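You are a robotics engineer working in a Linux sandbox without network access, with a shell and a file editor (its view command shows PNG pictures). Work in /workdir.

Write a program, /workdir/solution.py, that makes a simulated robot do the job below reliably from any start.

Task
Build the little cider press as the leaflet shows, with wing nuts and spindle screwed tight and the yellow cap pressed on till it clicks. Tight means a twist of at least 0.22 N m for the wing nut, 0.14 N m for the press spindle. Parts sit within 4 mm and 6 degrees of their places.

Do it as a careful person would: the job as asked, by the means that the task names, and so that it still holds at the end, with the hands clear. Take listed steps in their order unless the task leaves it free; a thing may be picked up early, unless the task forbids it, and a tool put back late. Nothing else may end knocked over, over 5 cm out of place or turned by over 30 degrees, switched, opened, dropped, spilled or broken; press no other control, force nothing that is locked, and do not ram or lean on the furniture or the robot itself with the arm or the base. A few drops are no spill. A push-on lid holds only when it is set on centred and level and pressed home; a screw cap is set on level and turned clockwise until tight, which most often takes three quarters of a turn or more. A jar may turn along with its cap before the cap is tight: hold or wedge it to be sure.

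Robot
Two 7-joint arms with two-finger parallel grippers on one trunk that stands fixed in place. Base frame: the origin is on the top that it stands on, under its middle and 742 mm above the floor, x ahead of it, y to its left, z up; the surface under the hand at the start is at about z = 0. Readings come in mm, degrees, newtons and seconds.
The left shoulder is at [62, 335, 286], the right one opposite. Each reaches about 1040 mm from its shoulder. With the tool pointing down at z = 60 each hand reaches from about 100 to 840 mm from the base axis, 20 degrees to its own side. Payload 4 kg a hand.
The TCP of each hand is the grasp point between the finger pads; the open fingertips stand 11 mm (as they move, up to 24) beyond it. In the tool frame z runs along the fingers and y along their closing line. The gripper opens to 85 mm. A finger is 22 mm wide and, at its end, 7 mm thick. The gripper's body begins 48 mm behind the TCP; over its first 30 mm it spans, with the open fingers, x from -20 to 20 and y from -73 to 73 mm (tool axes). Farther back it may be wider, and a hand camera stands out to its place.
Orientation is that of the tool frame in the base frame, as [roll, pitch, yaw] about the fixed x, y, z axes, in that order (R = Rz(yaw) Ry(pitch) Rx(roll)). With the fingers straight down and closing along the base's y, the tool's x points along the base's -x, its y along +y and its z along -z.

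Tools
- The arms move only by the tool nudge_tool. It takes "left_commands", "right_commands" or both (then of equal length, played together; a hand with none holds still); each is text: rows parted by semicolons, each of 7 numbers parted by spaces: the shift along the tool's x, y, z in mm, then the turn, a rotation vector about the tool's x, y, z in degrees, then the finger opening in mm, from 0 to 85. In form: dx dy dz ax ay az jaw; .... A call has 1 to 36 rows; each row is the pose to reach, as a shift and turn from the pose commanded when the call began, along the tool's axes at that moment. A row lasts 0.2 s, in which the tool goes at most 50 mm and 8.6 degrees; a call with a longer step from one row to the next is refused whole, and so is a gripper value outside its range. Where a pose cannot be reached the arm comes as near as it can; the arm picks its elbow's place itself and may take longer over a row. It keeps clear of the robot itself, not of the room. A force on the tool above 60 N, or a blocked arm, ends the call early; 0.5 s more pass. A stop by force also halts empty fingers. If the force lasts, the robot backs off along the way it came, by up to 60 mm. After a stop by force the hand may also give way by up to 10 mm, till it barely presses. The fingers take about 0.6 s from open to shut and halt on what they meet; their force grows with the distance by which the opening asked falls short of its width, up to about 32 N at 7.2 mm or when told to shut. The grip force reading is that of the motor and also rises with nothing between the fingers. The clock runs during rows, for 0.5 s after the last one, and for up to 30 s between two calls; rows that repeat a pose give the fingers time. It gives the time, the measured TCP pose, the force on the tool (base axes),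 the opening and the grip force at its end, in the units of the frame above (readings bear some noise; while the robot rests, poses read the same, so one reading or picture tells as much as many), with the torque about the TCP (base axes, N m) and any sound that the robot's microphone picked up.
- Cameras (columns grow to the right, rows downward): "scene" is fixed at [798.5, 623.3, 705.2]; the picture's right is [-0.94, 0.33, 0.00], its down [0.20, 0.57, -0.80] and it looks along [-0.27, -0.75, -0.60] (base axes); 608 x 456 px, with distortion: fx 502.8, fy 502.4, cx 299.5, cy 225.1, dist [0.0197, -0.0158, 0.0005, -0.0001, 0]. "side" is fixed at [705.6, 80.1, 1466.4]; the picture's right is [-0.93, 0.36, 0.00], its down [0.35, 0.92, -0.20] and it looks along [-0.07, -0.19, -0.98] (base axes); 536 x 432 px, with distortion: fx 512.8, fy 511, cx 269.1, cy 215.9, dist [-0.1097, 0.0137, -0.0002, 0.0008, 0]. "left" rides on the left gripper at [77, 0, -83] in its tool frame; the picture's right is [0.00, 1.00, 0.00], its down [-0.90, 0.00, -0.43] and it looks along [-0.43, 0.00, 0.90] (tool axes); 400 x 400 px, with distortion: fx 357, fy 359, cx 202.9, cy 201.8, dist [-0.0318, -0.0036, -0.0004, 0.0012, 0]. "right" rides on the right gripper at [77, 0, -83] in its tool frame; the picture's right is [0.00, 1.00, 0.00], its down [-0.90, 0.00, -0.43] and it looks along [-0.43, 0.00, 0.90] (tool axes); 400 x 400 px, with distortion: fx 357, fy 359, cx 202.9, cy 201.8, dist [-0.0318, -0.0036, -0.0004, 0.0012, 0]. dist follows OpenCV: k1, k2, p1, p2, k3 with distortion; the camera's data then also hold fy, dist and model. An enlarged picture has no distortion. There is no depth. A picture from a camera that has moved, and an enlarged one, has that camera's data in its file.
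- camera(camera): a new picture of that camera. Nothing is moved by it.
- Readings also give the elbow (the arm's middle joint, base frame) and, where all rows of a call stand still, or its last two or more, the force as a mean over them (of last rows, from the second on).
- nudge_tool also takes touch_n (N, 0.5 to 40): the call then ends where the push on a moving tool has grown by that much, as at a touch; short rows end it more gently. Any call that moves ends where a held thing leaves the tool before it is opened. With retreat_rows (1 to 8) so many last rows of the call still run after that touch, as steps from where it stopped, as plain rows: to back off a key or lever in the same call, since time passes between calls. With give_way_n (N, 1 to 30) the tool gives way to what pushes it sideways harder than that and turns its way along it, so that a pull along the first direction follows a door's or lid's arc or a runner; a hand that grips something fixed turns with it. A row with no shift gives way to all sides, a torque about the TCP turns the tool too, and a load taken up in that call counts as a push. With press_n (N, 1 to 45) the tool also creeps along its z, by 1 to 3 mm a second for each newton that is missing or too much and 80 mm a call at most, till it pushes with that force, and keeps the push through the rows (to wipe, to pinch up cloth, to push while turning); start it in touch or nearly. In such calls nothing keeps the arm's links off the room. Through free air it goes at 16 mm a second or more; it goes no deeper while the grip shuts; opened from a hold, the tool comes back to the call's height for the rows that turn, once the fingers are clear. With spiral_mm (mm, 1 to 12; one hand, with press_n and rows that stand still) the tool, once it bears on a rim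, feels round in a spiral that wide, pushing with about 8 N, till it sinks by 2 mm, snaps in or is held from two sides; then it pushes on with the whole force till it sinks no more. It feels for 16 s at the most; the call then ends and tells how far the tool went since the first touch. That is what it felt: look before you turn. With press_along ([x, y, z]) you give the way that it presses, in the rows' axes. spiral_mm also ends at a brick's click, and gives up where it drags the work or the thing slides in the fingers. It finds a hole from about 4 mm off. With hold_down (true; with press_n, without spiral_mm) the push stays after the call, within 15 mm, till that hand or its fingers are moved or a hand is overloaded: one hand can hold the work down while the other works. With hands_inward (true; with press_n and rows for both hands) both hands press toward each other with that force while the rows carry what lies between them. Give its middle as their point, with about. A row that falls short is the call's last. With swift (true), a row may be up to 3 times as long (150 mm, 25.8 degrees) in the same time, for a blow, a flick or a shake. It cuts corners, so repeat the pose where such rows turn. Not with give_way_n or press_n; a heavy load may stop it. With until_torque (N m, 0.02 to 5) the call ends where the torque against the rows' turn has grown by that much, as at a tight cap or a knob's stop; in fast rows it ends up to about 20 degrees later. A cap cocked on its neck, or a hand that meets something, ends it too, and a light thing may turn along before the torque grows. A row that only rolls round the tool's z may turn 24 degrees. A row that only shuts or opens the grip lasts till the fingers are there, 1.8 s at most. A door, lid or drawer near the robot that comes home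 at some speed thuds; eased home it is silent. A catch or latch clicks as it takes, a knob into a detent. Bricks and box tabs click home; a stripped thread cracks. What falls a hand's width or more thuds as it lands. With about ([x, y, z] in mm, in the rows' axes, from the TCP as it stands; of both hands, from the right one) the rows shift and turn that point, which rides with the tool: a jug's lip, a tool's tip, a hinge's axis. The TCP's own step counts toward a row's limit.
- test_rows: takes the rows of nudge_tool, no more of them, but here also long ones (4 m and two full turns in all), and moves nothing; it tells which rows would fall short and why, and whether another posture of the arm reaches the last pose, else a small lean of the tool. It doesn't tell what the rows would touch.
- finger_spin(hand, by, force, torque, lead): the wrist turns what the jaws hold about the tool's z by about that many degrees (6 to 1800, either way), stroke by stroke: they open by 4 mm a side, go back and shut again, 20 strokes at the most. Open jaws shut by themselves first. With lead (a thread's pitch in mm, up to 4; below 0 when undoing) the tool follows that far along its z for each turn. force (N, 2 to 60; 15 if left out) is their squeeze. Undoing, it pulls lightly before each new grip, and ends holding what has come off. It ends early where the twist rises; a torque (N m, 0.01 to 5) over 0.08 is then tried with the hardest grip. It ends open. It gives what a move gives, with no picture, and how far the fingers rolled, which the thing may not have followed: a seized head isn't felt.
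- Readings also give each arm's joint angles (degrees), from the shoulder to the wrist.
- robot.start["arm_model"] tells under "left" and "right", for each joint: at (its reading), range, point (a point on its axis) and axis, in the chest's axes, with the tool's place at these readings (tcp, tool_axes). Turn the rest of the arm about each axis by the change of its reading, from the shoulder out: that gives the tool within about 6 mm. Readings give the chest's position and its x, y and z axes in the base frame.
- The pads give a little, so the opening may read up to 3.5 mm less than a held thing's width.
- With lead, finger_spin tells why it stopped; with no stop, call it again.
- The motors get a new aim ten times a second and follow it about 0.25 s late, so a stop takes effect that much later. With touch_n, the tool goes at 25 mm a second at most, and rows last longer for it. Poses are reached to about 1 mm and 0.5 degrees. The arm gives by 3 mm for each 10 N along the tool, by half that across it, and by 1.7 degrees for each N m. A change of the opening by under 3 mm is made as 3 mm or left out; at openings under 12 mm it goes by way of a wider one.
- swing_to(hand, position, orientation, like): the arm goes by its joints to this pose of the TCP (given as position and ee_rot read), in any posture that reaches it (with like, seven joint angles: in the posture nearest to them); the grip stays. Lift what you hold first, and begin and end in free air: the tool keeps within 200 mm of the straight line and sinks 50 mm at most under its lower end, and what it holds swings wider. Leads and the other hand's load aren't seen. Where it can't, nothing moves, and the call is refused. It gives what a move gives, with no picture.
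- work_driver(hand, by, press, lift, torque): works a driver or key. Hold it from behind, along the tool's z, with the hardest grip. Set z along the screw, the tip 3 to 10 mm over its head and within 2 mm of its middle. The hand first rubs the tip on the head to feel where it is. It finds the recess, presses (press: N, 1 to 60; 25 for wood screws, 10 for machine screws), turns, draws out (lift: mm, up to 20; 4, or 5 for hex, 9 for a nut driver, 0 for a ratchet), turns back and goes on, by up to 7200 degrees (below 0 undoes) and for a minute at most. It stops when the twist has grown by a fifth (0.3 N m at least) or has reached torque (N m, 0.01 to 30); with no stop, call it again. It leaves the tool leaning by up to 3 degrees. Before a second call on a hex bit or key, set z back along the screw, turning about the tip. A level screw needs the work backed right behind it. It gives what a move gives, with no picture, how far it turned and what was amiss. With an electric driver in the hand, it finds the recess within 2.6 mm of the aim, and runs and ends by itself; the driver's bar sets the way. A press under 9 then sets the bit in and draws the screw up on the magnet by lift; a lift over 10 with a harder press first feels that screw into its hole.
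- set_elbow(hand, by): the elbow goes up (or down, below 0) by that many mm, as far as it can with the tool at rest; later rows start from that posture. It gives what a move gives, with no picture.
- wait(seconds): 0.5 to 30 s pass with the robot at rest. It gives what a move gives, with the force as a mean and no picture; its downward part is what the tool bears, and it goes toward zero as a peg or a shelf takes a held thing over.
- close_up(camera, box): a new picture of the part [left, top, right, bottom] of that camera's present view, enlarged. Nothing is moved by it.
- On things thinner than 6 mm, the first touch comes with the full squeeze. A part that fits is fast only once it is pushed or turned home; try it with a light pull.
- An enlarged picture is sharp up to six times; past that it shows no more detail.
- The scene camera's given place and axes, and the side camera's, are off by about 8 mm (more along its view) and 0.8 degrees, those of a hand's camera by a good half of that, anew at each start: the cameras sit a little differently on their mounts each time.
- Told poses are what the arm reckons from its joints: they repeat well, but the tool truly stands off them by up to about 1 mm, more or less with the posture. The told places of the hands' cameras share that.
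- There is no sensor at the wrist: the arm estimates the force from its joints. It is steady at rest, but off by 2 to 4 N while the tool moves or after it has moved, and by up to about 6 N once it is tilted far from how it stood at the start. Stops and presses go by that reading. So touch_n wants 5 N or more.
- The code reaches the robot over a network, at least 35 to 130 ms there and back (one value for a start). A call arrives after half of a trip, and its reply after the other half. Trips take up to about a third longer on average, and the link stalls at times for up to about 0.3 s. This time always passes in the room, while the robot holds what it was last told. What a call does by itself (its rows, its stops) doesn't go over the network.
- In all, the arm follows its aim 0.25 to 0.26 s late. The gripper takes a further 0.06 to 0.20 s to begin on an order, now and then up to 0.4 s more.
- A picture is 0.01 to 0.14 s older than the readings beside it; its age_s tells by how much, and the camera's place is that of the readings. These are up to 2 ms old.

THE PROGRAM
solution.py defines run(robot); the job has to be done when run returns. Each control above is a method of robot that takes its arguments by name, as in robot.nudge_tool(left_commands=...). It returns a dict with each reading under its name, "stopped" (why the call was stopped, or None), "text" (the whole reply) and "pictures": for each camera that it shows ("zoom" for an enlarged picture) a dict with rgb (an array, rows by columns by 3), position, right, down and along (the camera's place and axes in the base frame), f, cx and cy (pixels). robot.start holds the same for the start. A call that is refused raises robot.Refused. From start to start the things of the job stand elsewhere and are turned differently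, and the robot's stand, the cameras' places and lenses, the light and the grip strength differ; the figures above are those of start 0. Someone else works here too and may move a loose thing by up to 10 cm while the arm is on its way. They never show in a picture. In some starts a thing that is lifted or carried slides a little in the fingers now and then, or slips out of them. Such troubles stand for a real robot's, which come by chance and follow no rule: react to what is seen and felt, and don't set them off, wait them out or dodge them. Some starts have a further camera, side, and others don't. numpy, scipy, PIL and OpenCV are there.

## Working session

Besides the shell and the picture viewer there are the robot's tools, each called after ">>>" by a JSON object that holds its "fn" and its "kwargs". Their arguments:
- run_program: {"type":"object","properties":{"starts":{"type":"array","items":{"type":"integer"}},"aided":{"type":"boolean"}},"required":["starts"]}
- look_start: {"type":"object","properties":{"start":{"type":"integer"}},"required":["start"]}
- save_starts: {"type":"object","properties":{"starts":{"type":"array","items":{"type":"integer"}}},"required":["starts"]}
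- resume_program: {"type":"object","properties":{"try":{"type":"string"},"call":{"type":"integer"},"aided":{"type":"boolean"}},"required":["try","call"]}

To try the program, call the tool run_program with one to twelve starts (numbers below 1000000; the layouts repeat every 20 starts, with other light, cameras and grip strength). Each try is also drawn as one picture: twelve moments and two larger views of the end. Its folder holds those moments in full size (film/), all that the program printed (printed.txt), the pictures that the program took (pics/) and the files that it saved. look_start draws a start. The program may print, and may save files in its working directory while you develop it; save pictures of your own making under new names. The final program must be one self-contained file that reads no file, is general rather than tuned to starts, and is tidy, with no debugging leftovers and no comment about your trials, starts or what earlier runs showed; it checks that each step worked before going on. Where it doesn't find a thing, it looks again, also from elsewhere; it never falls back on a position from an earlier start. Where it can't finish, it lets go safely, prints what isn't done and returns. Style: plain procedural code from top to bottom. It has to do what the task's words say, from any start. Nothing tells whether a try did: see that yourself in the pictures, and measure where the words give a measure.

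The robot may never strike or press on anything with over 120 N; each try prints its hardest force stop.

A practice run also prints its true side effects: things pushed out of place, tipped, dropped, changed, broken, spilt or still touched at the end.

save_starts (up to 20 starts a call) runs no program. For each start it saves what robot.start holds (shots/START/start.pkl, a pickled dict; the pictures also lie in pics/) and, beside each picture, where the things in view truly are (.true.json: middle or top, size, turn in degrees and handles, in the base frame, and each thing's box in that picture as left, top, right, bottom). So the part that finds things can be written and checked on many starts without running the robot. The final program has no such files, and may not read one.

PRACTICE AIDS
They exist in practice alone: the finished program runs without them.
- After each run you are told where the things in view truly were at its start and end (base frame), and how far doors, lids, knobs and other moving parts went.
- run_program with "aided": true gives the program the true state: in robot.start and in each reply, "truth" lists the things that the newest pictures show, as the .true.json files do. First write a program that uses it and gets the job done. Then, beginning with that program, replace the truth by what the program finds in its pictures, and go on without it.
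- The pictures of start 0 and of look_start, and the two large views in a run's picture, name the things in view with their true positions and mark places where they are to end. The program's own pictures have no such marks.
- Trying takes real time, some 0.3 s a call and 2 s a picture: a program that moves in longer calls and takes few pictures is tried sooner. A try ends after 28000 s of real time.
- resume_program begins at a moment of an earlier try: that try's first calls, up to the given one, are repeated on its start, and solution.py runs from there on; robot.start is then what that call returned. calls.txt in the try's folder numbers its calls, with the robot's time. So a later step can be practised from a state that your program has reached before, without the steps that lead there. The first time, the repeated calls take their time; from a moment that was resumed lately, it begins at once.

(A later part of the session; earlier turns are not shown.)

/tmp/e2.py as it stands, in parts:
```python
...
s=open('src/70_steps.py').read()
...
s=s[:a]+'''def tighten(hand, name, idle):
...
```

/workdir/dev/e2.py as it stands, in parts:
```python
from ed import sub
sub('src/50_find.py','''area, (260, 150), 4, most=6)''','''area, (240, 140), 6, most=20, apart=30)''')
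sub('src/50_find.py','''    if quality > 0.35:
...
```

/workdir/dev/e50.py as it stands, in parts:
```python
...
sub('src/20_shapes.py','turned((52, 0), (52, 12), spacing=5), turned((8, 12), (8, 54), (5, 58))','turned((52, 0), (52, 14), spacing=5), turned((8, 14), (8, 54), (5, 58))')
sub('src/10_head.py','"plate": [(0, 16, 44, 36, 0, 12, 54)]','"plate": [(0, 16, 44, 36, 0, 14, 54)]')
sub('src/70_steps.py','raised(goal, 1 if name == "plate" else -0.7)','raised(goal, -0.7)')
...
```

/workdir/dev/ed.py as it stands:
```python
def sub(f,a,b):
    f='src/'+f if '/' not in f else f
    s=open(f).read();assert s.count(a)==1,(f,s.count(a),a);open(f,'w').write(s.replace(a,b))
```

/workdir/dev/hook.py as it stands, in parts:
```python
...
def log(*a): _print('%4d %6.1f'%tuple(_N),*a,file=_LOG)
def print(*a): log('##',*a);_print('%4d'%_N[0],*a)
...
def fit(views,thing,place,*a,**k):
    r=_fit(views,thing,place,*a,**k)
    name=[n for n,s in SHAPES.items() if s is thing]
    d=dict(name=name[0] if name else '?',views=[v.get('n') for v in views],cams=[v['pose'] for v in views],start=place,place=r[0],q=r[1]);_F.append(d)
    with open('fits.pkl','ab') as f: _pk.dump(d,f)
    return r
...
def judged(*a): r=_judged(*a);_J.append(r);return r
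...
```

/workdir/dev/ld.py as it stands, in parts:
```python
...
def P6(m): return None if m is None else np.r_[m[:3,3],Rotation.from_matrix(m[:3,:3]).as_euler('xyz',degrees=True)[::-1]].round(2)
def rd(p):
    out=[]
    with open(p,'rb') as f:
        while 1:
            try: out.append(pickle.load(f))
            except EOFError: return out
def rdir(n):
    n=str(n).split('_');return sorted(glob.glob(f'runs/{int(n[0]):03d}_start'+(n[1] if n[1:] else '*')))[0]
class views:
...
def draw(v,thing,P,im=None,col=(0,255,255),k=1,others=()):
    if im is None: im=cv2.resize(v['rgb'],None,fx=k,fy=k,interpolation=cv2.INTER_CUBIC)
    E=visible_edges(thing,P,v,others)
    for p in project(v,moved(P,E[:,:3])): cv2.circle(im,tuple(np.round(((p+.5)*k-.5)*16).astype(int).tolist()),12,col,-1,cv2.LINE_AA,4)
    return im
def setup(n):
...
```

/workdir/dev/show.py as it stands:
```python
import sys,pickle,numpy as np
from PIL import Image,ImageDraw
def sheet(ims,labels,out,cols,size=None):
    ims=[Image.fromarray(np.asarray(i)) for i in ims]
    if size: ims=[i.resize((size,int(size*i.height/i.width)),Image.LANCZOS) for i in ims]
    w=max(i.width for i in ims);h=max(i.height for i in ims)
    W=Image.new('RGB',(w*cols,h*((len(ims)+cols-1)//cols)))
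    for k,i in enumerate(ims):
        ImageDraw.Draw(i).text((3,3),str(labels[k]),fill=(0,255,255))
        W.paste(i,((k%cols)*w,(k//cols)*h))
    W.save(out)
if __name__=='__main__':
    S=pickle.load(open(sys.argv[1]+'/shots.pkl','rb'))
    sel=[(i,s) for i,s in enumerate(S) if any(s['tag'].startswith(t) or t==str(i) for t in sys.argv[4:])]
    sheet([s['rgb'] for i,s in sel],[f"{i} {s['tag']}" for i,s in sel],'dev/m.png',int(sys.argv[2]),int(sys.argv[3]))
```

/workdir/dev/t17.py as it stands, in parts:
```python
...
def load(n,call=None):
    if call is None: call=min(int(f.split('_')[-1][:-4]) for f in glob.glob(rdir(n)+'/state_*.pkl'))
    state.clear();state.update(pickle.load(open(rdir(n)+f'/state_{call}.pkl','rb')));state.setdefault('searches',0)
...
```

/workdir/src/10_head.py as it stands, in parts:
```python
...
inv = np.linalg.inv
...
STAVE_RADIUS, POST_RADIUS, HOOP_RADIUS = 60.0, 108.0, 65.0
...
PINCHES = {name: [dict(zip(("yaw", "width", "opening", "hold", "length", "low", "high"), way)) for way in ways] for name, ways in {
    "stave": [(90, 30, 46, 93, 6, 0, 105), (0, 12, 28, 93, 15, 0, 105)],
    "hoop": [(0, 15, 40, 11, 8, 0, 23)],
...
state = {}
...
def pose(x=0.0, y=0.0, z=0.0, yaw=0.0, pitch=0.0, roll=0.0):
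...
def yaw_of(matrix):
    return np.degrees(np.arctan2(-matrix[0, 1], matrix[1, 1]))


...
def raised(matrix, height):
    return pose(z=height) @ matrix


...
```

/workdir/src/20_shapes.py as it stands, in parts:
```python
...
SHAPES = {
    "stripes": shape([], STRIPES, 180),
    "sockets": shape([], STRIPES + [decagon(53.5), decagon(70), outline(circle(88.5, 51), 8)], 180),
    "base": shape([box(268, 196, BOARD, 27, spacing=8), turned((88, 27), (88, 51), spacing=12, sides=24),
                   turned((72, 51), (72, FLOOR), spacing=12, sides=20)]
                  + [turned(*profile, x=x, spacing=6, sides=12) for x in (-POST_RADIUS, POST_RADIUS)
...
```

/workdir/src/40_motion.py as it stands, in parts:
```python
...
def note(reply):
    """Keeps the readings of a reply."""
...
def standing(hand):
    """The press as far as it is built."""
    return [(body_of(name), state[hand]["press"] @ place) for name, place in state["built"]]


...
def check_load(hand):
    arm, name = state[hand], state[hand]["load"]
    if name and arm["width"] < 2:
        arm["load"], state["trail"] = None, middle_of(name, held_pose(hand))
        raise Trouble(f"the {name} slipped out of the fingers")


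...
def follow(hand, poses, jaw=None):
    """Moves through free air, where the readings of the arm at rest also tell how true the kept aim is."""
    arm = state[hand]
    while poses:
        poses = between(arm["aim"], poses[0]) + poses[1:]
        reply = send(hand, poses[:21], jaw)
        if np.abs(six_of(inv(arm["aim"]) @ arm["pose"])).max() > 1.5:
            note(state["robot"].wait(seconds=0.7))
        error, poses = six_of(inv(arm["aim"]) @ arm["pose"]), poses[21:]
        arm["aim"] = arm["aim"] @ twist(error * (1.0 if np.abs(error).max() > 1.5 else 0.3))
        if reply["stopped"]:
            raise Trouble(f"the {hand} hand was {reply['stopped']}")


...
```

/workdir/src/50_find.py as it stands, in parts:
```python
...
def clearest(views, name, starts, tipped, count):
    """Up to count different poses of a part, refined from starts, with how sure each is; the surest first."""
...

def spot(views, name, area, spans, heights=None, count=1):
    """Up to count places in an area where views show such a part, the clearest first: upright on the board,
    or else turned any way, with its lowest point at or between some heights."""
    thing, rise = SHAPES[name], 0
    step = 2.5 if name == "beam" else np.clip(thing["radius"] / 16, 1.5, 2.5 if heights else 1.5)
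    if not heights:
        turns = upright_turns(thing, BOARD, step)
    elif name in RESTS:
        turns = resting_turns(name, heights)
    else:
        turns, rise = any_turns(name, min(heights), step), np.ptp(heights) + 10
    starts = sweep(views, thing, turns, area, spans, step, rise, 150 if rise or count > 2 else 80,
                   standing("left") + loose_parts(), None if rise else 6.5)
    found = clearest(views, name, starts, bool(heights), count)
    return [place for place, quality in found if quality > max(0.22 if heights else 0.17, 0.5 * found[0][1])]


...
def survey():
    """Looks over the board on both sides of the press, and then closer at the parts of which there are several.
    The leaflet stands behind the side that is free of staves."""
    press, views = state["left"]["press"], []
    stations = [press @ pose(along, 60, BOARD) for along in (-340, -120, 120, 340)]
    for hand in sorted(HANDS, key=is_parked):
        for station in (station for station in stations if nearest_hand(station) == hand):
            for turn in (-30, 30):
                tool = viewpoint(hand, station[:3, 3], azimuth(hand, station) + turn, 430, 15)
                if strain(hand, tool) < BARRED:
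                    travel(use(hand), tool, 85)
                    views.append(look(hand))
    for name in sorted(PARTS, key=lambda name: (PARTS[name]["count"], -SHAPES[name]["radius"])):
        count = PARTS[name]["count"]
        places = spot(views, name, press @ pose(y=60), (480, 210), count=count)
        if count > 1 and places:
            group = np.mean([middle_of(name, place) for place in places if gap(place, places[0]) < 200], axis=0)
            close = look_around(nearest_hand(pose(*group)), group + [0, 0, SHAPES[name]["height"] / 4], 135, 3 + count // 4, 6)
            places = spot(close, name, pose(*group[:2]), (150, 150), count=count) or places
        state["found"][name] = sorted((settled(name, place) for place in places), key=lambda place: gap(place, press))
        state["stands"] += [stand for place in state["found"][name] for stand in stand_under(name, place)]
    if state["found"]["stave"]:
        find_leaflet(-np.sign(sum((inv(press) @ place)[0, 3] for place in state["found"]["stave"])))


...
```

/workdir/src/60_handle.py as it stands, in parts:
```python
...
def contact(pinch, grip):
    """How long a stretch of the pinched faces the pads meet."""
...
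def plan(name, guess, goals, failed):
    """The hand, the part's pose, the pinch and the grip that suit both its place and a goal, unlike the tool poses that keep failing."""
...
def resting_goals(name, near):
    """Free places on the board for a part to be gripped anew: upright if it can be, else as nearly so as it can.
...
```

View /workdir/runs/028_start36/film.png

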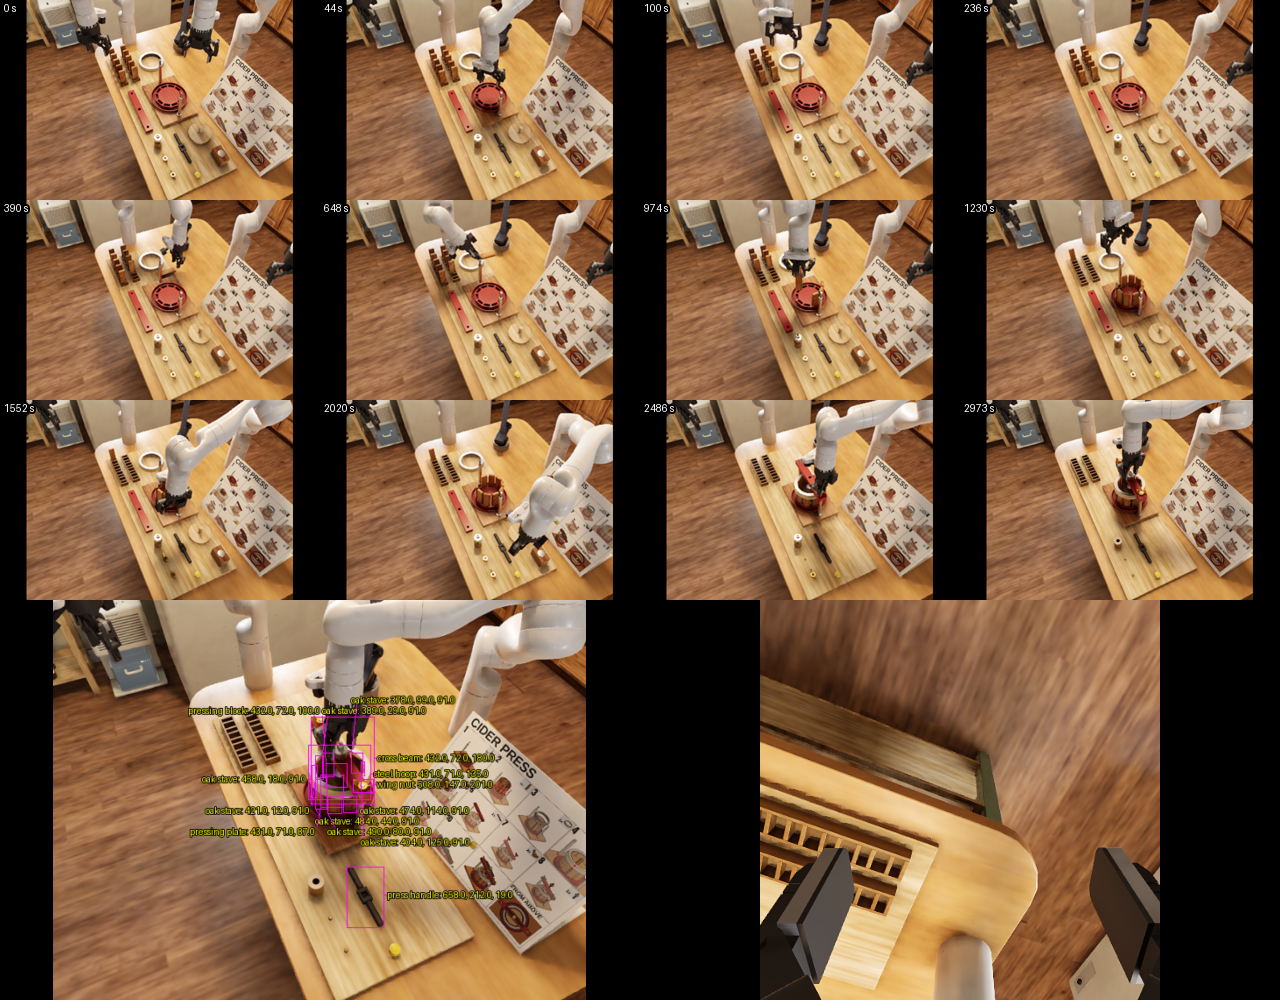

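```bash
cd /workdir; awk '$1>420' runs/028_start36/log.txt | grep -E "=====|search|##|pin_down|let_go stave|plan" | cut -c1-170 | head -80; echo; awk '$1>=205 && $1<=222 || $1>=326 && $1<=336' runs/028_start36/log.txt | grep send | cut -c1-250;  awk '$1<131' runs/028_start36/log.txt | grep spot | cut -c1-330
```

```text
 436  927.5 let_go stave in press frame [-60.    0.   37.3 -90.2  -0.1   0.1]
 440  931.2 ===== stave real 1581
 440  931.2 plan stave 16 goals right w30/46 grip [  0.   -0.  116.6 -90.    0.  180. ] tool [ 330.7 -177.3  128.6   44.7    0.   180. ] joints [34.5, 48.4, -29.1, 56.5, 
 455  953.6 let_go stave in press frame [-48.3 -35.1  51.5 -54.    0.2  -0.1]
 459  957.2 ===== stave real 1622
 459  957.2 plan stave 14 goals right w30/46 grip [  0.   -0.  116.6 -90.    0.  180. ] tool [ 378.7 -225.4  128.6   45.3    0.   180. ] joints [35.2, 48.5, -37.1, 56.4, 
 475  980.8 let_go stave in press frame [ -48.6   35.2   50.4 -126.     0.1   -0.3]
 479  984.4 ===== stave real 1665
 479  984.4 plan stave 12 goals right w30/46 grip [  0.    0.  116.6 -90.    0.  180. ] tool [ 298.1 -209.8  128.6   45.5    0.   180. ] joints [32.2, 45.7, -25.2, 57.7, 
 495 1007.8 let_go stave in press frame [  18.6  -56.6   50.3 -161.8    0.2   -0. ]
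 499 1011.3 ===== stave real 1715
 499 1011.3 plan stave 10 goals right w30/46 grip [  0.    0.  116.6 -90.    0.  180. ] tool [ 345.7 -257.7  128.6   44.2    0.   180. ] joints [35.0, 38.1, -32.7, 74.8, 
 514 1034.3 let_go stave in press frame [ -18.5   57.4   50.7 -162.    -0.2   -0.3]
 518 1037.9 ===== stave real 1763
 518 1037.9 plan stave 8 goals right w30/46 grip [  0.   -0.  116.6 -90.    0.  180. ] tool [ 265.  -242.5  128.6   45.5    0.   180. ] joints [25.0, 42.7, -33.7, 66.7, 2
 533 1062.3 let_go stave in press frame [  48.5  -35.2   50.3 -126.     0.4   -0.5]
 537 1065.9 ===== stave real 1811
 537 1065.9 plan stave 6 goals right w30/46 grip [ -0.   -0.  116.6 -90.    0.  180. ] tool [ 313.2 -290.6  128.6   44.8    0.   180. ] joints [-92.9, -50.8, -100.8, 80.8
 557 1104.9 let_go stave in press frame [ 60.   -0.3  50.6 -90.1   0.3  -0.5]
 561 1108.5 ===== stave real 1879
 561 1108.5 plan stave 4 goals right w30/46 grip [ -0.   -5.1 118.9 -90.   16.  180. ] tool [ 236.  -271.2  130.9   45.3   16.   180. ] joints [30.9, 31.1, -26.5, 84.7, 1
 576 1131.7 let_go stave in press frame [ 18.5  56.6  51.9 -18.1   0.4  -0.6]
 580 1135.1 ===== stave real 1927
 604 1197.3 pin_down stave None v[146, 147, 148] best 0.00 raw 0.32 cpu 3
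 613 1243.0 pin_down stave None v[149, 150, 151] best -0.00 raw 0.14 cpu 6
 613 1243.0 search stave [  0. -20.   0.] False missing 1 cpu 67
 637 1295.9 pin_down stave None v[156, 157, 158] best -0.00 raw 0.10 cpu 5
 646 1332.8 pin_down stave None v[159, 160, 161] best -0.00 raw 0.07 
 655 1349.6 pin_down stave None v[162, 163, 164] best -0.00 raw 0.11 
 664 1396.3 pin_down stave None v[165, 166, 167] best 0.00 raw 0.14 cpu 5
 673 1415.2 pin_down stave None v[168, 169, 170] best 0.00 raw 0.34 cpu 3
 673 1415.2 search stave [  0. 150.   0.] False missing 1 cpu 79
 688 1447.6 search stave [  -0. -200.    0.] False missing 1 cpu 21
 712 1516.7 pin_down stave None v[179, 180, 181] best 0.18 raw 0.22 cpu 4
 721 1552.9 pin_down stave None v[182, 183, 184] best 0.00 raw 0.28 
 730 1571.5 pin_down stave None v[185, 186, 187] best 0.19 raw 0.38 cpu 5
 730 1571.5 search stave [-200.  -20.    0.] False missing 1 cpu 32
 753 1637.7 pin_down stave None v[192, 193, 194] best -0.00 raw 0.27 
 762 1655.0 pin_down stave None v[195, 196, 197] best 0.27 raw 0.27 cpu 4
 762 1655.0 search stave [200. -20.   0.] False missing 1 cpu 28
 783 1709.6 pin_down stave None v[202, 203, 204] best -0.00 raw 0.27 cpu 4
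 783 1709.6 search stave [200. 150.   0.] False missing 1 cpu 23
 806 1755.7 pin_down stave None v[209, 210, 211] best 0.16 raw 0.16 cpu 4
 815 1793.3 pin_down stave None v[212, 213, 214] best 0.23 raw 0.60 
 825 1812.4 pin_down stave None v[215, 216, 217] best 0.18 raw 0.41 cpu 3
 825 1812.4 search stave [-200.  150.    0.] False missing 1 cpu 30
 846 1852.2 pin_down stave None v[222, 223, 224] best 0.00 raw 0.09 cpu 4
 846 1852.2 search stave [-200. -200.    0.] False missing 1 cpu 23
 868 1926.8 pin_down stave None v[229, 230, 231] best -0.00 raw 0.17 cpu 3
 868 1926.8 search stave [ 200. -200.    0.] False missing 1 cpu 23
 890 1968.2 pin_down stave None v[236, 237, 238] best 0.00 raw 0.32 cpu 4
 899 2001.4 pin_down stave None v[239, 240, 241] best -0.00 raw 0.17 cpu 3
 908 2020.9 pin_down stave None v[242, 243, 244] best 0.00 raw 0.17 
 908 2020.9 search stave [-400.  -20.    0.] False missing 1 cpu 31
 912 2038.5   send travel<search right 11 [ 145.6 -245.1  269.6  141.7   -4.9  179.9] e [-63.9 -50.4 -20.7  -3.5  -1.1  35.6] F [ 0.  -2.4 -2.1] T [ 0.44  0.02 -0.08] w 8
 913 2039.3   send travel<search right 5 [ 145.8 -245.3  269.7  141.6   -5.   179.9] e [-64.1 -50.6 -20.8  -3.5  -1.   35.7] F [-0.1 -2.3 -2.1] T [ 0.42  0.   -0.08] w 85
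 936 2087.4 pin_down stave None v[248] best 0.42 raw 0.42 
 948 2127.3 pin_down stave None v[249, 250, 251] best 0.26 raw 0.59 
 957 2144.3 pin_down stave None v[252, 253, 254] best 0.00 raw 0.30 
 957 2144.3 search stave [400. -20.   0.] False missing 1 cpu 26
 982 2192.2 pin_down stave ([385, 173, 64, 0], array([ 281. , -323.2,   12. ,  135. ,    0. ,    0. ])) v[259, 260, 261] best 0.55 raw 0.55 cpu 4
 982 2192.2 search stave [400. 150.   0.] True missing 0 cpu 7
 982 2192.2 plan stave 2 goals right w30/46 grip [   0.     0.   116.6  -90.     0.  -180. ] tool [ 281.  -323.2  128.6   45.     0.   180. ] joints [8.9, -0.2, 1.9, 133.
 998 2222.9 let_go stave in press frame [ 48.6  34.8  49.7 -54.1   0.4  -0.4]
1002 2226.4 ===== hoop real 3460
1002 2226.4 plan hoop 12 goals right w15/40 grip [ -56.3  -32.5   35.4  120.     0.  -180. ] tool [224.6 -53.2  47.4 -14.2   0.  180. ] joints [41.2, 29.7, -3.3, 83.6, 1.
1026 2268.1 ===== plate real 3511
1026 2268.1 plan plate 12 goals left w16/44 grip [  0.   -0.   60.3  60.    0.  180. ] tool [562.6 266.8  72.3 -73.9   0.  180. ] joints [-57.7, 20.6, -50.0, 83.7, 15.7, 
1052 2320.8 ===== block real 3578
1052 2320.8 plan block 2 goals left w40/64 grip [ -0.   -0.   56.6 180.    0.  180. ] tool [647.1 373.1  68.6  45.6   0.  180. ] joints [26.9, 29.4, -20.9, 87.7, 19.3, 71
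1076 2363.7 ===== beam real 3658
1076 2363.7 plan beam 2 goals left w34/60 grip [ -0.   -0.   26.2 180.    0.  180. ] tool [545.  -41.8  38.2  44.9   0.  180. ] joints [-10.1, 52.5, -82.5, 85.7, 42.0, 84
1100 2408.7 ===== nut real 3731
1100 2408.7 plan nut 12 goals left w20/44 grip [ -0.   -0.   26.7 180.    0.  180. ] tool [731.8 159.7  38.7  44.9   0.  180. ] joints [-5.1, 37.3, -71.8, 70.7, 25.3, 95.
1126 2455.2   send roll<spin_down left 2 [ 507.8  147.4  225.4 -112.9   -0.2 -179.9] e [-0.   0.3  0.7  0.1  0.2  0.1] F [-0.5 -0.1  0.2] T [ 0.06 -0.14 -0.13] w 20.1   
1131 2465.8   send roll<spin_down left 8 [ 507.7  147.3  224.5 -113.1   -0.1 -179.9] e [0.2 0.2 1.5 0.1 0.  0.3] F [-1.9 -2.1 -0.3] T [-0.18  0.12  0.07] w 20.1   
1136 2475.7   send roll<spin_down left 8 [ 507.5  147.3  223.7 -113.2   -0.1 -179.9] e [0.2 0.4 1.3 0.1 0.1 0.4] F [-3.  -3.3  1.5] T [-0.18 -0.05 -0.11] w 20.1   
1141 2485.9   send roll<spin_down left 8 [ 508.   147.5  223.2 -112.8    0.2 -179.9] e [-0.4  0.2  1.1  0.1 -0.3  0. ] F [-4.8  0.5  0.4] T [-0.3  -0.16 -0.11] w 20.1   
1146 2496.3   send roll<spin_down left 8 [ 508.1  147.3  222.9 -113.1    0.  -179.9] e [-0.1 -0.1  0.9  0.1 -0.   0.3] F [-2.8 -3.   1.4] T [-0.15 -0.19 -0.09] w 20.1   
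1151 2506.4   send roll<spin_down left 8 [ 507.7  147.2  221.5 -113.     0.1 -179.8] e [ 0.2  0.4  1.3  0.2 -0.1  0.2] F [-2.8 -3.4  1.4] T [-0.1  -0.12 -0.07] w 20.1   

  88  136.0 spot beam v[17, 18, 19, 20, 21, 22, 23, 24] 0.93[-1, 160, 22, 0] cpu 4
  88  136.0 spot hoop v[17, 18, 19, 20, 21, 22, 23, 24] 0.98[290, -25, 24, 0] cpu 4
  88  136.0 spot handle v[17, 18, 19, 20, 21, 22, 23, 24] 0.58[-261, 59, 19, 0] cpu 5
  88  136.0 spot plate v[17, 18, 19, 20, 21, 22, 23, 24] 0.61[-231, -46, 41, 0] cpu 6
  88  136.0 spot spindle v[17, 18, 19, 20, 21, 22, 23, 24] 0.44[-201, 149, 60, 0] cpu 7
  88  136.0 spot block v[17, 18, 19, 20, 21, 22, 23, 24] 0.92[-366, -62, 40, 0] cpu 4
  88  136.0 spot cap v[17, 18, 19, 20, 21, 22, 23, 24] 0.78[-391, 59, 21, 0] cpu 3
  88  136.0 spot nut v[17, 18, 19, 20, 21, 22, 23, 24] 0.42[-276, 149, 23, 0] 0.40[-351, 149, 23, 0] cpu 7
  99  185.5 spot nut v[25, 26, 27] 0.60[-350, 149, 23, 0] 0.51[-275, 149, 23, 0] cpu 3
  99  185.5 spot stave v[17, 18, 19, 20, 21, 22, 23, 24] 0.58[385, 172, 64, 0] 0.52[247, 104, 65, 0] 0.50[385, 105, 64, 0] 0.49[201, 104, 64, 0] 0.48[246, 172, 65, 0] 0.42[339, 105, 65, 0] 0.40[201, 172, 65, 0] 0.32[269, 170, 65, 0] 0.30[315, 179, 64, 0] cpu 7
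 116  222.7 spot stave v[28, 29, 30, 31, 32] 0.63[385, 105, 65, 0] 0.62[339, 105, 64, 0] 0.59[200, 104, 64, 0] 0.56[200, 173, 65, 0] 0.56[339, 173, 64, 0] 0.55[247, 105, 64, 0] 0.53[293, 105, 64, 0] 0.51[293, 172, 64, 0] 0.49[247, 173, 64, 0] cpu 6
```

```bash
cd /workdir; cat > dev/t45.py <<'E'
from ld import *
n='28_36';V=views(n);st=setup(n);s0=pickle.load(open(rdir(n)+'/state_131.pkl','rb'))
state['found']={k:(v if k!='stave' else []) for k,v in s0['found'].items()}
press=state['left']['press'];F=rd(rdir(n)+'/fits.pkl')
for f in F:
    if f['views']==[28,29,30,31,32] and f['name']=='stave':
        p=(inv(press)@f['place'])
        if p[0,3]>360: print(P6(inv(press)@f['start']),P6(p),'%.2f'%f['q'])
P=press@pose(385,173,12,90)
print(judged(V[28:33],'stave',P,(3,3,.1,.1,.1,6))[1])
sheet([draw(v,SHAPES['stave'],P) for v in V[28:33]],list('abcde'),'dev/m.png',5,300)
E
timeout 300 python3 dev/t45.py; grep -h "spot stave" runs/02[78]_*/log.txt | awk '$1<135' | grep -v "v\[17" | awk '{n=gsub(/\]/,"]"); print n-1}' | sort | uniq -c
```

```text
[373.29 173.36  12.   -95.96   0.     0.  ] [373.54 173.54  12.   -97.05  -0.07  -0.  ] 0.15
[382.99 104.44  12.   -95.96   0.     0.  ] [385.15 104.57  12.03 -89.64   0.03  -0.  ] 0.63
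[373.44 105.48  12.   -95.96   0.     0.  ] [374.02 104.65  11.98 -93.38   0.04   0.02] 0.17
[ 359.64  112.87   12.   -173.3     0.      0.  ] [ 360.06  113.52   12.   -178.29   -0.01    0.02] 0.20
[ 361.65  163.79   12.   -173.3     0.      0.  ] [ 361.37  162.8    12.   -176.47   -0.01   -0.03] 0.21
[360.72 105.45  12.   169.51   0.     0.  ] [361.01 105.39  12.   171.17   0.01  -0.01] 0.12
[406.05 227.53  12.   -95.96   0.     0.  ] [405.23 227.2   12.   -90.77   0.    -0.  ] 0.07
[ 360.56  173.33   12.   -173.3     0.      0.  ] [ 360.84  173.28   12.01 -171.68    0.      0.01] 0.02
[ 395.46  219.02   12.   -173.3     0.      0.  ] [ 397.32  219.33   11.99 -173.28    0.01   -0.01] 0.05
[ 360.73   99.09   12.   -173.3     0.      0.  ] [ 361.86   99.13   12.01 -173.61    0.04    0.03] 0.10
[ 360.55  179.7    12.   -173.3     0.      0.  ] [ 360.37  180.08   12.   -172.88   -0.02   -0.04] 0.09
[418.07  71.64  12.   -70.17   0.     0.  ] [416.77  73.76  12.01 -68.89   0.01   0.  ] 0.02
[379.66 173.38  12.   -87.36   0.     0.  ] [380.26 174.25  12.03 -88.89   0.08  -0.06] 0.18
[407.47  69.49  12.   -70.17   0.     0.  ] [408.22  69.7   12.   -67.75   0.     0.  ] 0.07
[374.23 227.46  12.   -95.96   0.     0.  ] [374.68 227.    11.99 -90.63   0.     0.01] 0.06
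[ 394.39  226.44   12.   -173.3     0.      0.  ] [ 394.08  225.88   12.   -171.87    0.      0.  ] 0.02
[414.54 225.43  12.   -95.96   0.     0.  ] [413.83 226.36  12.   -91.52   0.02  -0.  ] 0.03
[ 384.87  212.63   12.   -147.52    0.      0.  ] [ 383.58  211.2    12.01 -149.12   -0.01   -0.02] 0.11
[363.71 187.13  12.   160.91   0.     0.  ] [363.49 187.19  11.99 161.09   0.02  -0.01] 0.12
[364.94 116.07  12.   160.91   0.     0.  ] [364.3  116.99  12.01 163.54  -0.03   0.02] 0.10
[414.56 214.82  12.   160.91   0.     0.  ] [412.84 214.71  12.01 166.67   0.     0.03] 0.14
[421.26  66.34  12.   -61.58   0.     0.  ] [419.57  67.31  12.01 -56.79   0.03   0.01] 0.05
[ 368.03  155.32   12.   -147.52    0.      0.  ] [ 368.5   154.89   11.99 -148.2    -0.02    0.07] 0.09
[ 364.7   220.01   12.   -173.3     0.      0.  ] [ 365.61  220.96   11.99 -168.82    0.     -0.03] -0.06
[420.18  78.01  12.   -95.96   0.     0.  ] [419.66  78.43  12.   -92.65  -0.01  -0.01] -0.01
[374.52  98.06  12.   -70.17   0.     0.  ] [374.55  98.17  11.99 -72.32  -0.01   0.01] 0.02
[ 372.29  148.96   12.   -164.71    0.      0.  ] [ 371.33  149.41   12.   -164.46   -0.01    0.02] 0.07
[412.76  74.81  12.   -70.17   0.     0.  ] [412.12  74.38  12.02 -70.89  -0.    -0.03] 0.03
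[366.03 102.28  12.   160.91   0.     0.  ] [365.08 102.79  12.01 163.82  -0.04   0.03] 0.06
[385.15 104.57  12.03 -89.64   0.03  -0.  ] [385.14 104.59  12.06 -89.58   0.05  -0.  ] 0.63
[ 361.37  162.8    12.   -176.47   -0.01   -0.03] [ 361.65  162.54   12.   -177.73   -0.03   -0.05] 0.22
[ 360.06  113.52   12.   -178.29   -0.01    0.02] [ 360.13  113.64   12.   -178.09   -0.03    0.03] 0.19
0.5149757275073711
     20 10
      1 9
```

View /workdir/dev/m.png

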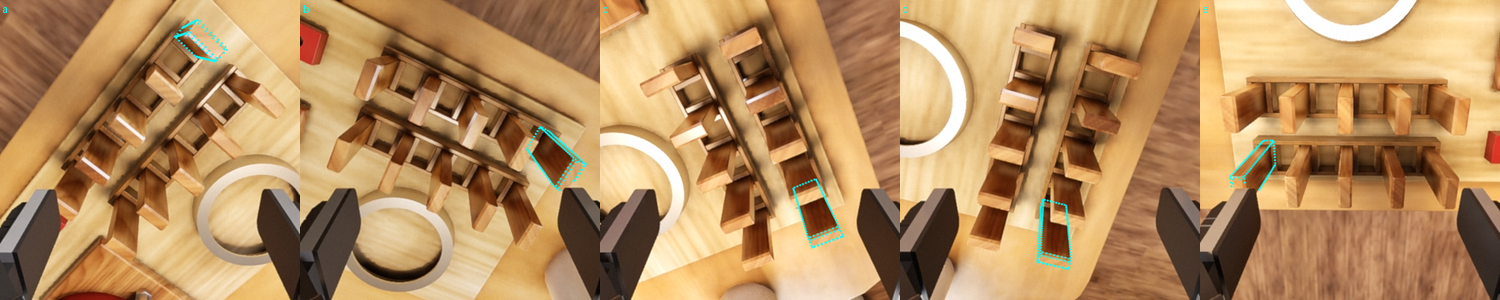

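```bash
cd /workdir; awk '$1>=378 && $1<=420' runs/028_start40/log.txt | cut -c1-260 | head -30; echo ---; awk '$1>=350 && $1<=392' runs/028_start34/log.txt | cut -c1-220 | head -20; echo ---;  awk '$1>=129 && $1<=180' runs/028_start33/log.txt | cut -c1-200 | head -24
```

```text
 382  643.6 inspect left block [396.3 220.2  12.   90.    0.   -0. ] d [-0.5 -0.6 -0.  -0.   0.   0.2] v[87] q0.89 0.89 0.29 
 386  647.7 inspect left block [396.4 220.4  12.   89.8   0.   -0. ] d [ 0.2 -0.  -0.  -0.   0.  -0.2] v[88] q0.83 0.83 0.15 
 389  652.1   send travel<insert left 21 [ 437.2  188.6  112.2  -90.2    0.2 -180. ] e [-220.2   85.8  134.3   -0.    -0.2    0.1] F [ 1.2 -2.  -1.3] T [0.1  0.21 0.02] w 16.5 stopped in row 4 (left hand): the held thing left the tool  
 389  652.1 ## Trying again: the left hand was stopped in row 4 (left hand): the held thing left the tool; the commanded pose is now the measured one.
 389  652.1 plan block 2 goals left w40/64 grip [  0.    0.   56.6 180.    0.  180. ] tool [426.3 194.5  68.6 -90.1   0.  180. ] joints [21.4, 27.8, 1.1, 111.0, -0.5, 41.3, 70.2] 
 389  652.1 resting_place [-340, -30, 40, 0] 
 390  653.7   send travel<set_down left 3 [ 426.5  194.1   98.4  -90.2    0.2 -180. ] e [ 0.7 -0.2  0.3  0.  -0.2  0.1] F [ 0.3 -1.8  0.1] T [0.25 0.17 0.03] w 0.0 EXC  
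 390  653.7 ===== block real 1192
 402  671.5 spot block v[89, 90, 91, 92] 0.86[-364, -61, 40, 0] 
 411  688.7 pin_down block ([-364, -61, 40, 0], array([395.5, 218.5,  12. , -89.7,   0. ,   0. ])) v[93, 94, 95] best 0.84 raw 0.84 cpu 7
 411  688.7 search block [-339.  -30.   69.] True missing 0 cpu 10
 411  688.7 plan block 2 goals left w40/64 grip [  0.   -0.   56.6   0.    0.  180. ] tool [ 395.5  218.5   68.6  -89.7    0.  -180. ] joints [-6.3, 21.1, -27.2, 113.1, 5.4, 50.6, 110.9] 
 414  699.5 inspect left block [395.4 219.   12.  -89.9  -0.    0. ] d [-0.5 -0.  -0.   0.  -0.  -0.2] v[96] q0.88 0.88 0.24 
 418  703.6 inspect left block [395.8 219.2  12.  -90.1  -0.    0. ] d [-0.2  0.4 -0.   0.  -0.  -0.1] v[97] q0.85 0.85 0.15 
---
 351  595.0 locate right hoop [-1.   0.8 -0.3  0.1 -0.2 -0. ] v[80, 81] q1.04 1.03 1.04 
 351  595.0 ===== plate real 1134
 351  595.0 plan plate 12 goals right w16/44 grip [  0.    0.   60.3  90.    0.  180. ] tool [360.4 135.3  72.3  -0.8   0.  180. ] joints [37.4, 20.6, 13.7, 89.7, -13.3, 76.8, 129.6] 
 355  604.1 inspect right plate [360.9 134.8  12.  -90.8   0.   -0. ] d [ 0.5  0.6 -0.  -0.   0.   0. ] v[82] q0.78 0.78 0.27 
 359  608.3 inspect right plate None d None v[83] q-0.09 0.05 -0.00 
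 361  610.6 ## Trying again: the plate was not gripped.
 361  610.6 ===== plate real 1151
 376  639.2 spot plate v[84, 85, 86, 87] 0.71[-228, -15, 41, 0] cpu 4
 385  657.3 pin_down plate ([-228, -15, 41, 0], array([390.6, 132.6,  12. , 156.2,   0. ,   0. ])) v[88, 89, 90] best 0.78 raw 0.78 
 385  657.3 search plate [-230.  -45.   41.] True missing 0 cpu 6
 385  657.3 plan plate 12 goals left w16/44 grip [  0.    0.   60.3 120.    0.  180. ] tool [390.6 132.6  72.3 -83.8   0.  180. ] joints [12.3, 22.6, -21.5, 107.8, 3.1, 53.4, 112.3] 
 388  664.3 inspect left plate [390.3 132.7  12.  156.2   0.    0. ] d [ 0.3 -0.   0.   0.   0.  -0. ] v[91] q0.73 0.73 0.21 
 392  668.5 inspect left plate [390.2 132.6  12.  156.2   0.   -0. ] d [ 0.1  0.2  0.  -0.   0.  -0. ] v[92] q0.70 0.70 0.06 
---
 130  248.1 find_leaflet v[33, 34, 35, 36] q0.57 0.08 0.16 0.30 0.01 0.03 0.15 0.08 0.01 [('leaflet', array([-295. , -171. ,    0.5,   -8.2,   -0.1,    0.6]))] 
 130  248.1 ===== stave real 572
 130  248.1 plan stave 20 goals left w30/46 grip [ -0.    0.  116.6  90.    0.  180. ] tool [ 363.6 -144.9  128.6 -134.8    0.  -180. ] joints [-28.4, -0.8, 2.4, 77.8, 0.0, 103.2, -86.4] 
 134  260.6 inspect left stave [ 363.7 -144.    12.   135.4   -0.    -0. ] d [ 0.6 -0.8 -0.  -0.  -0.   0.2] v[37] q0.81 0.81 0.20 
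 138  264.0 inspect left stave [ 363.8 -144.1   12.   135.1    0.     0. ] d [-0.1  0.1 -0.   0.   0.  -0.3] v[38] q0.91 0.91 0.15 
 144  274.8 measure_hold left stave w 29.9 d [ 0.2 -0.2 -0.1 -0.4  0.6  0. ] free [ 0.5 -0.2 -1.1 -0.4  1.3  0.3] v[39] q0.76 0.77 0.75 0.76 0.75 0.75 
 146  277.5   send feel<insert left 8 [475.2 114.9 173.8  45.1   0.  179.8] e [  0.3   0.1 -22.3  -0.1  -0.1  -0. ] F [-1.3  0.3 -0.2] T [-0.23 -0.04  0.18] w 29.9 stopped in row 5 (left hand): touch 
 149  279.3 measure_hold left stave w 29.9 d [-0.  -0.1 -0.2 -0.1  0.5 -0. ] free [ 0.1 -0.1 -0.5 -0.1  0.6 -0.1] v[40] q0.84 0.84 0.78 0.80 0.81 0.82 
 152  282.8   send feel<insert left 8 [473.6 114.7 173.9  45.1  -1.  179.5] e [  0.2   0.  -22.2   0.   -0.1  -0. ] F [-0.5  2.6  0.7] T [-0.38  0.1   0.15] w 29.9 stopped in row 5 (left hand): touch 
 155  284.6 measure_hold left stave w 29.9 d [ 0.1 -0.  -0.2 -0.  -0.  -0. ] free [ 2.  -0.1 -2.1 -0.2 -1.7 -0.3] v[41] q0.84 0.84 0.83 0.84 0.73 0.84 
 157  287.2   send feel<insert left 8 [473.  115.  174.   45.1  -1.  179.4] e [ -0.1   0.1 -22.1  -0.   -0.   -0. ] F [-2.  -0.5  2. ] T [ 0.29 -0.29  0.13] w 29.9 stopped in row 5 (left hand): touch 
 160  289.0 measure_hold left stave w 29.9 d [ 0.2 -0.1 -0.2 -0.1 -0.2  0. ] free [ 0.6 -0.1 -0.6 -0.1 -0.6  0.1] v[42] q0.86 0.85 0.85 0.85 0.67 0.71 
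 162  291.7   send feel<insert left 8 [474.7 113.5 173.9  45.1  -1.  179.4] e [  0.4   0.7 -21.8  -0.   -0.   -0. ] F [-1.3 -0.6  2.5] T [ 0.05 -0.04  0.14] w 29.9 stopped in row 5 (left hand): touch 
 165  293.5 measure_hold left stave w 29.9 d [ 0.1  0.  -0.1 -0.   0.1  0. ] free [ 0.4 -0.  -0.4 -0.1 -0.3  0. ] v[43] q0.87 0.87 0.86 0.86 0.69 0.67 
 167  296.2   send feel<insert left 8 [475.1 115.6 173.9  45.1  -1.  179.5] e [  0.6   0.2 -21.8   0.1  -0.   -0. ] F [-0.4  0.5  2.1] T [-0.15  0.01 -0.09] w 29.9 stopped in row 5 (left hand): touch 
 170  298.0 measure_hold left stave w 29.9 d [ 0.1 -0.  -0.1 -0.   0.   0. ] free [ 0.4 -0.1 -0.4 -0.1 -0.4  0.1] v[44] q0.83 0.85 0.83 0.83 0.84 0.80 
 172  301.5   send feel<insert left 8 [472.8 113.8 153.9  45.1  -1.  179.4] e [-0.1 -0.3 -1.7 -0.  -0.  -0. ] F [-0.2 -0.1  1.7] T [-0.11  0.16  0.17] w 29.9 stopped in row 8 (left hand): touch  
 172  301.5 let_go stave in press frame [-58.4  -0.3  36.7  90.1  -0.   -0. ]
 176  304.9 locate left stave [ 0.  -0.1 -0.2  0.1 -0.2  0.4] v[45] q0.85 0.84 0.84 
 176  304.9 ===== stave real 695
 176  304.9 plan stave 18 goals right w30/46 grip [  0.    0.  116.6 -90.    0.  180. ] tool [ 411.5 -192.9  128.6   44.8    0.   180. ] joints [-14.0, 13.9, 11.6, 85.3, -2.6, 81.1, 3.4] 
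 180  313.1 inspect right stave [ 411.2 -193.5   12.   135.    -0.     0. ] d [-0.3  0.6 -0.   0.  -0.   0.2] v[46] q0.81 0.81 0.06 
```

```bash
cd /workdir; cat > dev/t46.py <<'E'
from ld import *
ims=[];lab=[]
for n in ['27_%d'%s for s in (20,21,22,23,25,26,27,28)]+['28_%d'%s for s in (30,31,32,33,34,35,37,38,39,40,41)]:
    V=views(n);st=setup(n);F=rd(rdir(n)+'/fits.pkl');L=open(rdir(n)+'/log.txt').read()
    L=L[:L.index('locate')]
    ids=[int(x) for x in re.findall(r'measure_hold \w+ stave .* v\[(\d+)\]',L)]
    lg=np.array(re.findall(r'let_go stave in press frame \[(.*)\]',L)[-1].split()[:2],float)
    i=ids[0];v=V[i];h=v['hand'];held=[f for f in F if f['views']==[i] and f['name']=='stave'][0]['place'];press=state[h]['press']
    others=[(SHAPES['stave'],held)]+standing(h);out=''
    for S in('stripes','sockets'):
        seen,q=fit([v],SHAPES[S],press,(1,1,0,0,0,0.1),(1.2,0.8),others);out+=' %s %s q%.2f'%(S,(inv(press)@seen)[:2,3],q)
    print(n,h,len(ids),'lg',lg-[-60,0],out)
    if n in('27_27','28_33','28_35','28_30'): ims.append(draw(v,SHAPES['sockets'],seen,others=others));lab.append(n)
sheet(ims,lab,'dev/m.png',4,400)
E
timeout 500 python3 dev/t46.py
```

```text
27_20 right 1 lg [0.2 0.3]  stripes [-0.42 -0.3 ] q0.40 sockets [-0.37 -0.25] q0.75
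27_21 right 1 lg [ 0.  -0.8]  stripes [ 0.39 -0.49] q0.52 sockets [ 0.38 -0.46] q0.77
27_22 right 1 lg [0.2 0.5]  stripes [-0.17  0.09] q0.28 sockets [-0.13  0.18] q0.74
27_23 left 1 lg [0.2 0.5]  stripes [-0.1  -0.09] q0.34 sockets [-0.22 -0.01] q0.71
27_25 left 1 lg [0.3 0.6]  stripes [-0.22  0.03] q0.41 sockets [-0.14  0.05] q0.69
27_26 left 1 lg [ 0.7 -0.1]  stripes [-0.02 -0.27] q0.40 sockets [ 0.08 -0.19] q0.74
27_27 right 3 lg [ 0.2 -0.5]  stripes [ 0.07 -0.09] q0.39 sockets [ 0.09 -0.02] q0.76
27_28 left 1 lg [0.2 0.8]  stripes [-0.06 -0.18] q0.39 sockets [-0.06 -0.07] q0.73
28_30 right 1 lg [ 0.1 -0.1]  stripes [ 0.01 -0.04] q0.40 sockets [0.19 0.05] q0.77
28_31 left 1 lg [0.8 0.1]  stripes [-0.13 -0.07] q0.38 sockets [-0.19 -0.02] q0.70
28_32 right 1 lg [0.3 0.1]  stripes [-0.21  0.01] q0.40 sockets [-0.09  0.07] q0.76
28_33 left 6 lg [ 1.6 -0.3]  stripes [-0.  -0.1] q0.31 sockets [-0.17  0.01] q0.69
28_34 right 1 lg [-0.1 -0.7]  stripes [-0.03  0.19] q0.47 sockets [-0.    0.28] q0.76
28_35 right 2 lg [0.2 0.6]  stripes [-0.03 -0.19] q0.43 sockets [-0.07 -0.11] q0.75
28_37 left 1 lg [0.1 1.1]  stripes [ 0.2  -0.09] q0.39 sockets [ 0.41 -0.03] q0.75
28_38 right 1 lg [0.1 0.1]  stripes [0.   0.03] q0.29 sockets [-0.07  0.12] q0.72
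28_39 right 1 lg [0.2 0.1]  stripes [-0.03 -0.15] q0.40 sockets [-0.06 -0.08] q0.75
28_40 right 1 lg [ 0.2 -0.4]  stripes [ 0.05 -0.17] q0.31 sockets [-0.16 -0.02] q0.74
28_41 right 1 lg [0.3 0.1]  stripes [-0.17  0.06] q0.44 sockets [0.04 0.16] q0.73
```

View /workdir/dev/m.png

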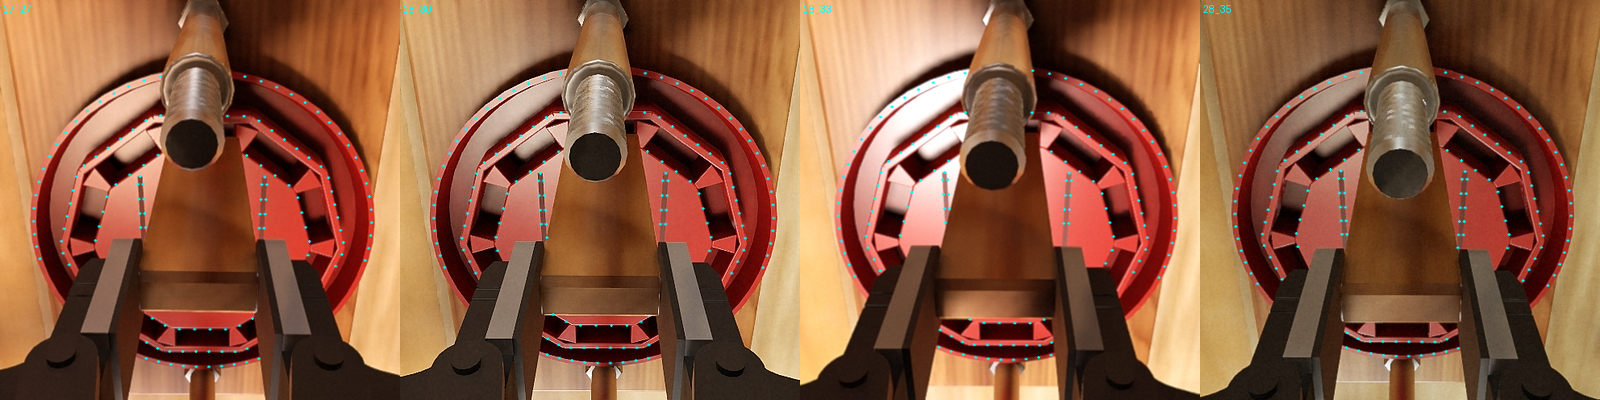

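```bash
cd /workdir; cat > dev/e52.py <<'E'
from ed import sub
sub('src/10_head.py','"stave": [(90, 30, 46, 93, 6, 0, 105), (0, 12, 28, 93, 15, 0, 105)]','"stave": [(90, 30, 46, 93, 4, 3, 102), (0, 12, 28, 93, 13, 3, 102)]')
sub('src/40_motion.py','''            note(state["robot"].wait(seconds=0.7))
''','''            note(state["robot"].wait(seconds=0.7))
            check_load(hand)
''')
sub('src/50_find.py','def spot(views, name, area, spans, heights=None, count=1):','def spot(views, name, area, spans, heights=None, count=1, guesses=()):')
sub('src/50_find.py','found = clearest(views, name, starts, bool(heights), count)','found = clearest(views, name, [*guesses, *starts], bool(heights), count)')
sub('src/50_find.py','(150, 150), count=count) or places','(150, 150), count=count, guesses=places) or places')
E
PYTHONPATH=dev python3 dev/e52.py; cat dev/drop.py; cat > dev/t47.py <<'E'
from ld import *
n='28_36'
for call in (131,188,302):
    s0=pickle.load(open(rdir(n)+'/state_%d.pkl'%call,'rb'));state.clear();state.update(s0)
    sockets=[pose(yaw=yaw)@pose(STAVE_RADIUS,yaw=90) for yaw in (180,216,252,144,288,108,324,0,72,36)]
    goals=[(4*r,pose(*s[:2,3],38,yaw_of(s)+t)) for r,s in enumerate(sockets) for t in (0,180)]
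    P={131:state['found']['stave'][0],188:pose(291,-43.3,18.5,44.7,-1.9,-89.9),302:pose(292.9,-33.2,19.,55.2,-3.8,-89.7)}[call]
    if call==131: state['found']['stave'].pop(0)
    r=plan('stave',P,goals,[])
    print(call,None if r is None else (r[0],r[2]['width'],r[2]['opening'],P6(r[3]),contact(r[2],r[3])))
    if r is None:
        r=plan('stave',P,resting_goals('stave',P),[]);print('  rest',r[0],P6(r[3]),contact(r[2],r[3]))
    for k in (3,6,9):
        state['built']=state['built'][:1]+[('stave',raised(s,38)) for s in sockets[:k]]
        r=plan('stave',P,goals[2*k:],[])
        print('   with',k,None if r is None else (r[0],r[2]['width'],r[2]['opening'],P6(r[3]),contact(r[2],r[3])))
E
timeout 500 python3 dev/t47.py
```

```text
# ---- dev: forced drops
_rng=np.random.default_rng(int(abs(_tm.time()*1000))%100000)
DROPS={}
_insert=insert
def insert(hand,goal):
    arm=state[hand];name=arm['load']
    if DROPS.get(name) and DROPS[name].pop(0):
        rec=[];g=globals();f=g['follow']
        class Stop(Exception): pass
        def grab(h,poses,jaw=None): rec.extend(poses);raise Stop
        g['follow']=grab
        try: travel(hand,raised(goal@arm['grip'],PARTS[name]['mouth']+12))
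        except Stop: pass
        g['follow']=f
        k=max(1,int(len(rec)*_rng.uniform(.1,.85)));arm['load']=None
        rows=rec[:k+2][-30:] if k+2<=30 else None
        if rows is None: follow(hand,rec[:k-20]);rows=rec[k-20:k+2]
        text='; '.join(' '.join('%.3f'%v for v in [*six_of(inv(arm['aim'])@p),0 if i<len(rows)-3 else 85]) for i,p in enumerate(rows))
        r=note(state['robot'].nudge_tool(**{hand+'_commands':text}));arm.update(aim=arm['pose'],jaw=85)
        state['trail']=middle_of(name,held_pose(hand));log('FORCED DROP',name,state['trail'].round(),r.get('heard'))
        raise Trouble('forced drop')
    return _insert(hand,goal)
131 ('left', 30, 46, array([ -0.  ,   0.  , 116.62,  90.  ,   0.  , 180.  ]), np.float64(11.401754250991381))
   with 3 ('left', 30, 46, array([ -0.  ,   0.  , 116.62,  90.  ,   0.  , 180.  ]), np.float64(11.401754250991381))
   with 6 ('left', 30, 46, array([ -0.  ,   0.  , 116.62,  90.  ,   0.  , 180.  ]), np.float64(11.401754250991381))
   with 9 ('left', 30, 46, array([ -0.  ,   0.  , 116.62,  90.  ,   0.  , 180.  ]), np.float64(11.401754250991381))
188 ('right', 30, 46, array([   0.22,   22.03,  109.52,  -90.  ,  -56.  , -180.  ]), np.float64(8.63123439513421))
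   with 3 ('right', 30, 46, array([   0.22,   22.03,  109.52,  -90.  ,  -56.  , -180.  ]), np.float64(8.63123439513421))
   with 6 ('right', 30, 46, array([   0.22,   22.03,  109.52,  -90.  ,  -56.  , -180.  ]), np.float64(8.63123439513421))
   with 9 ('right', 30, 39, array([  0.22,  22.03, 109.52,  90.  ,  56.  , 180.  ]), np.float64(8.631234395134198))
302 None
  rest right [  0.1  -20.18 109.65  90.   -88.   180.  ] 7.762845513266594
   with 3 None
   with 6 None
   with 9 None
```

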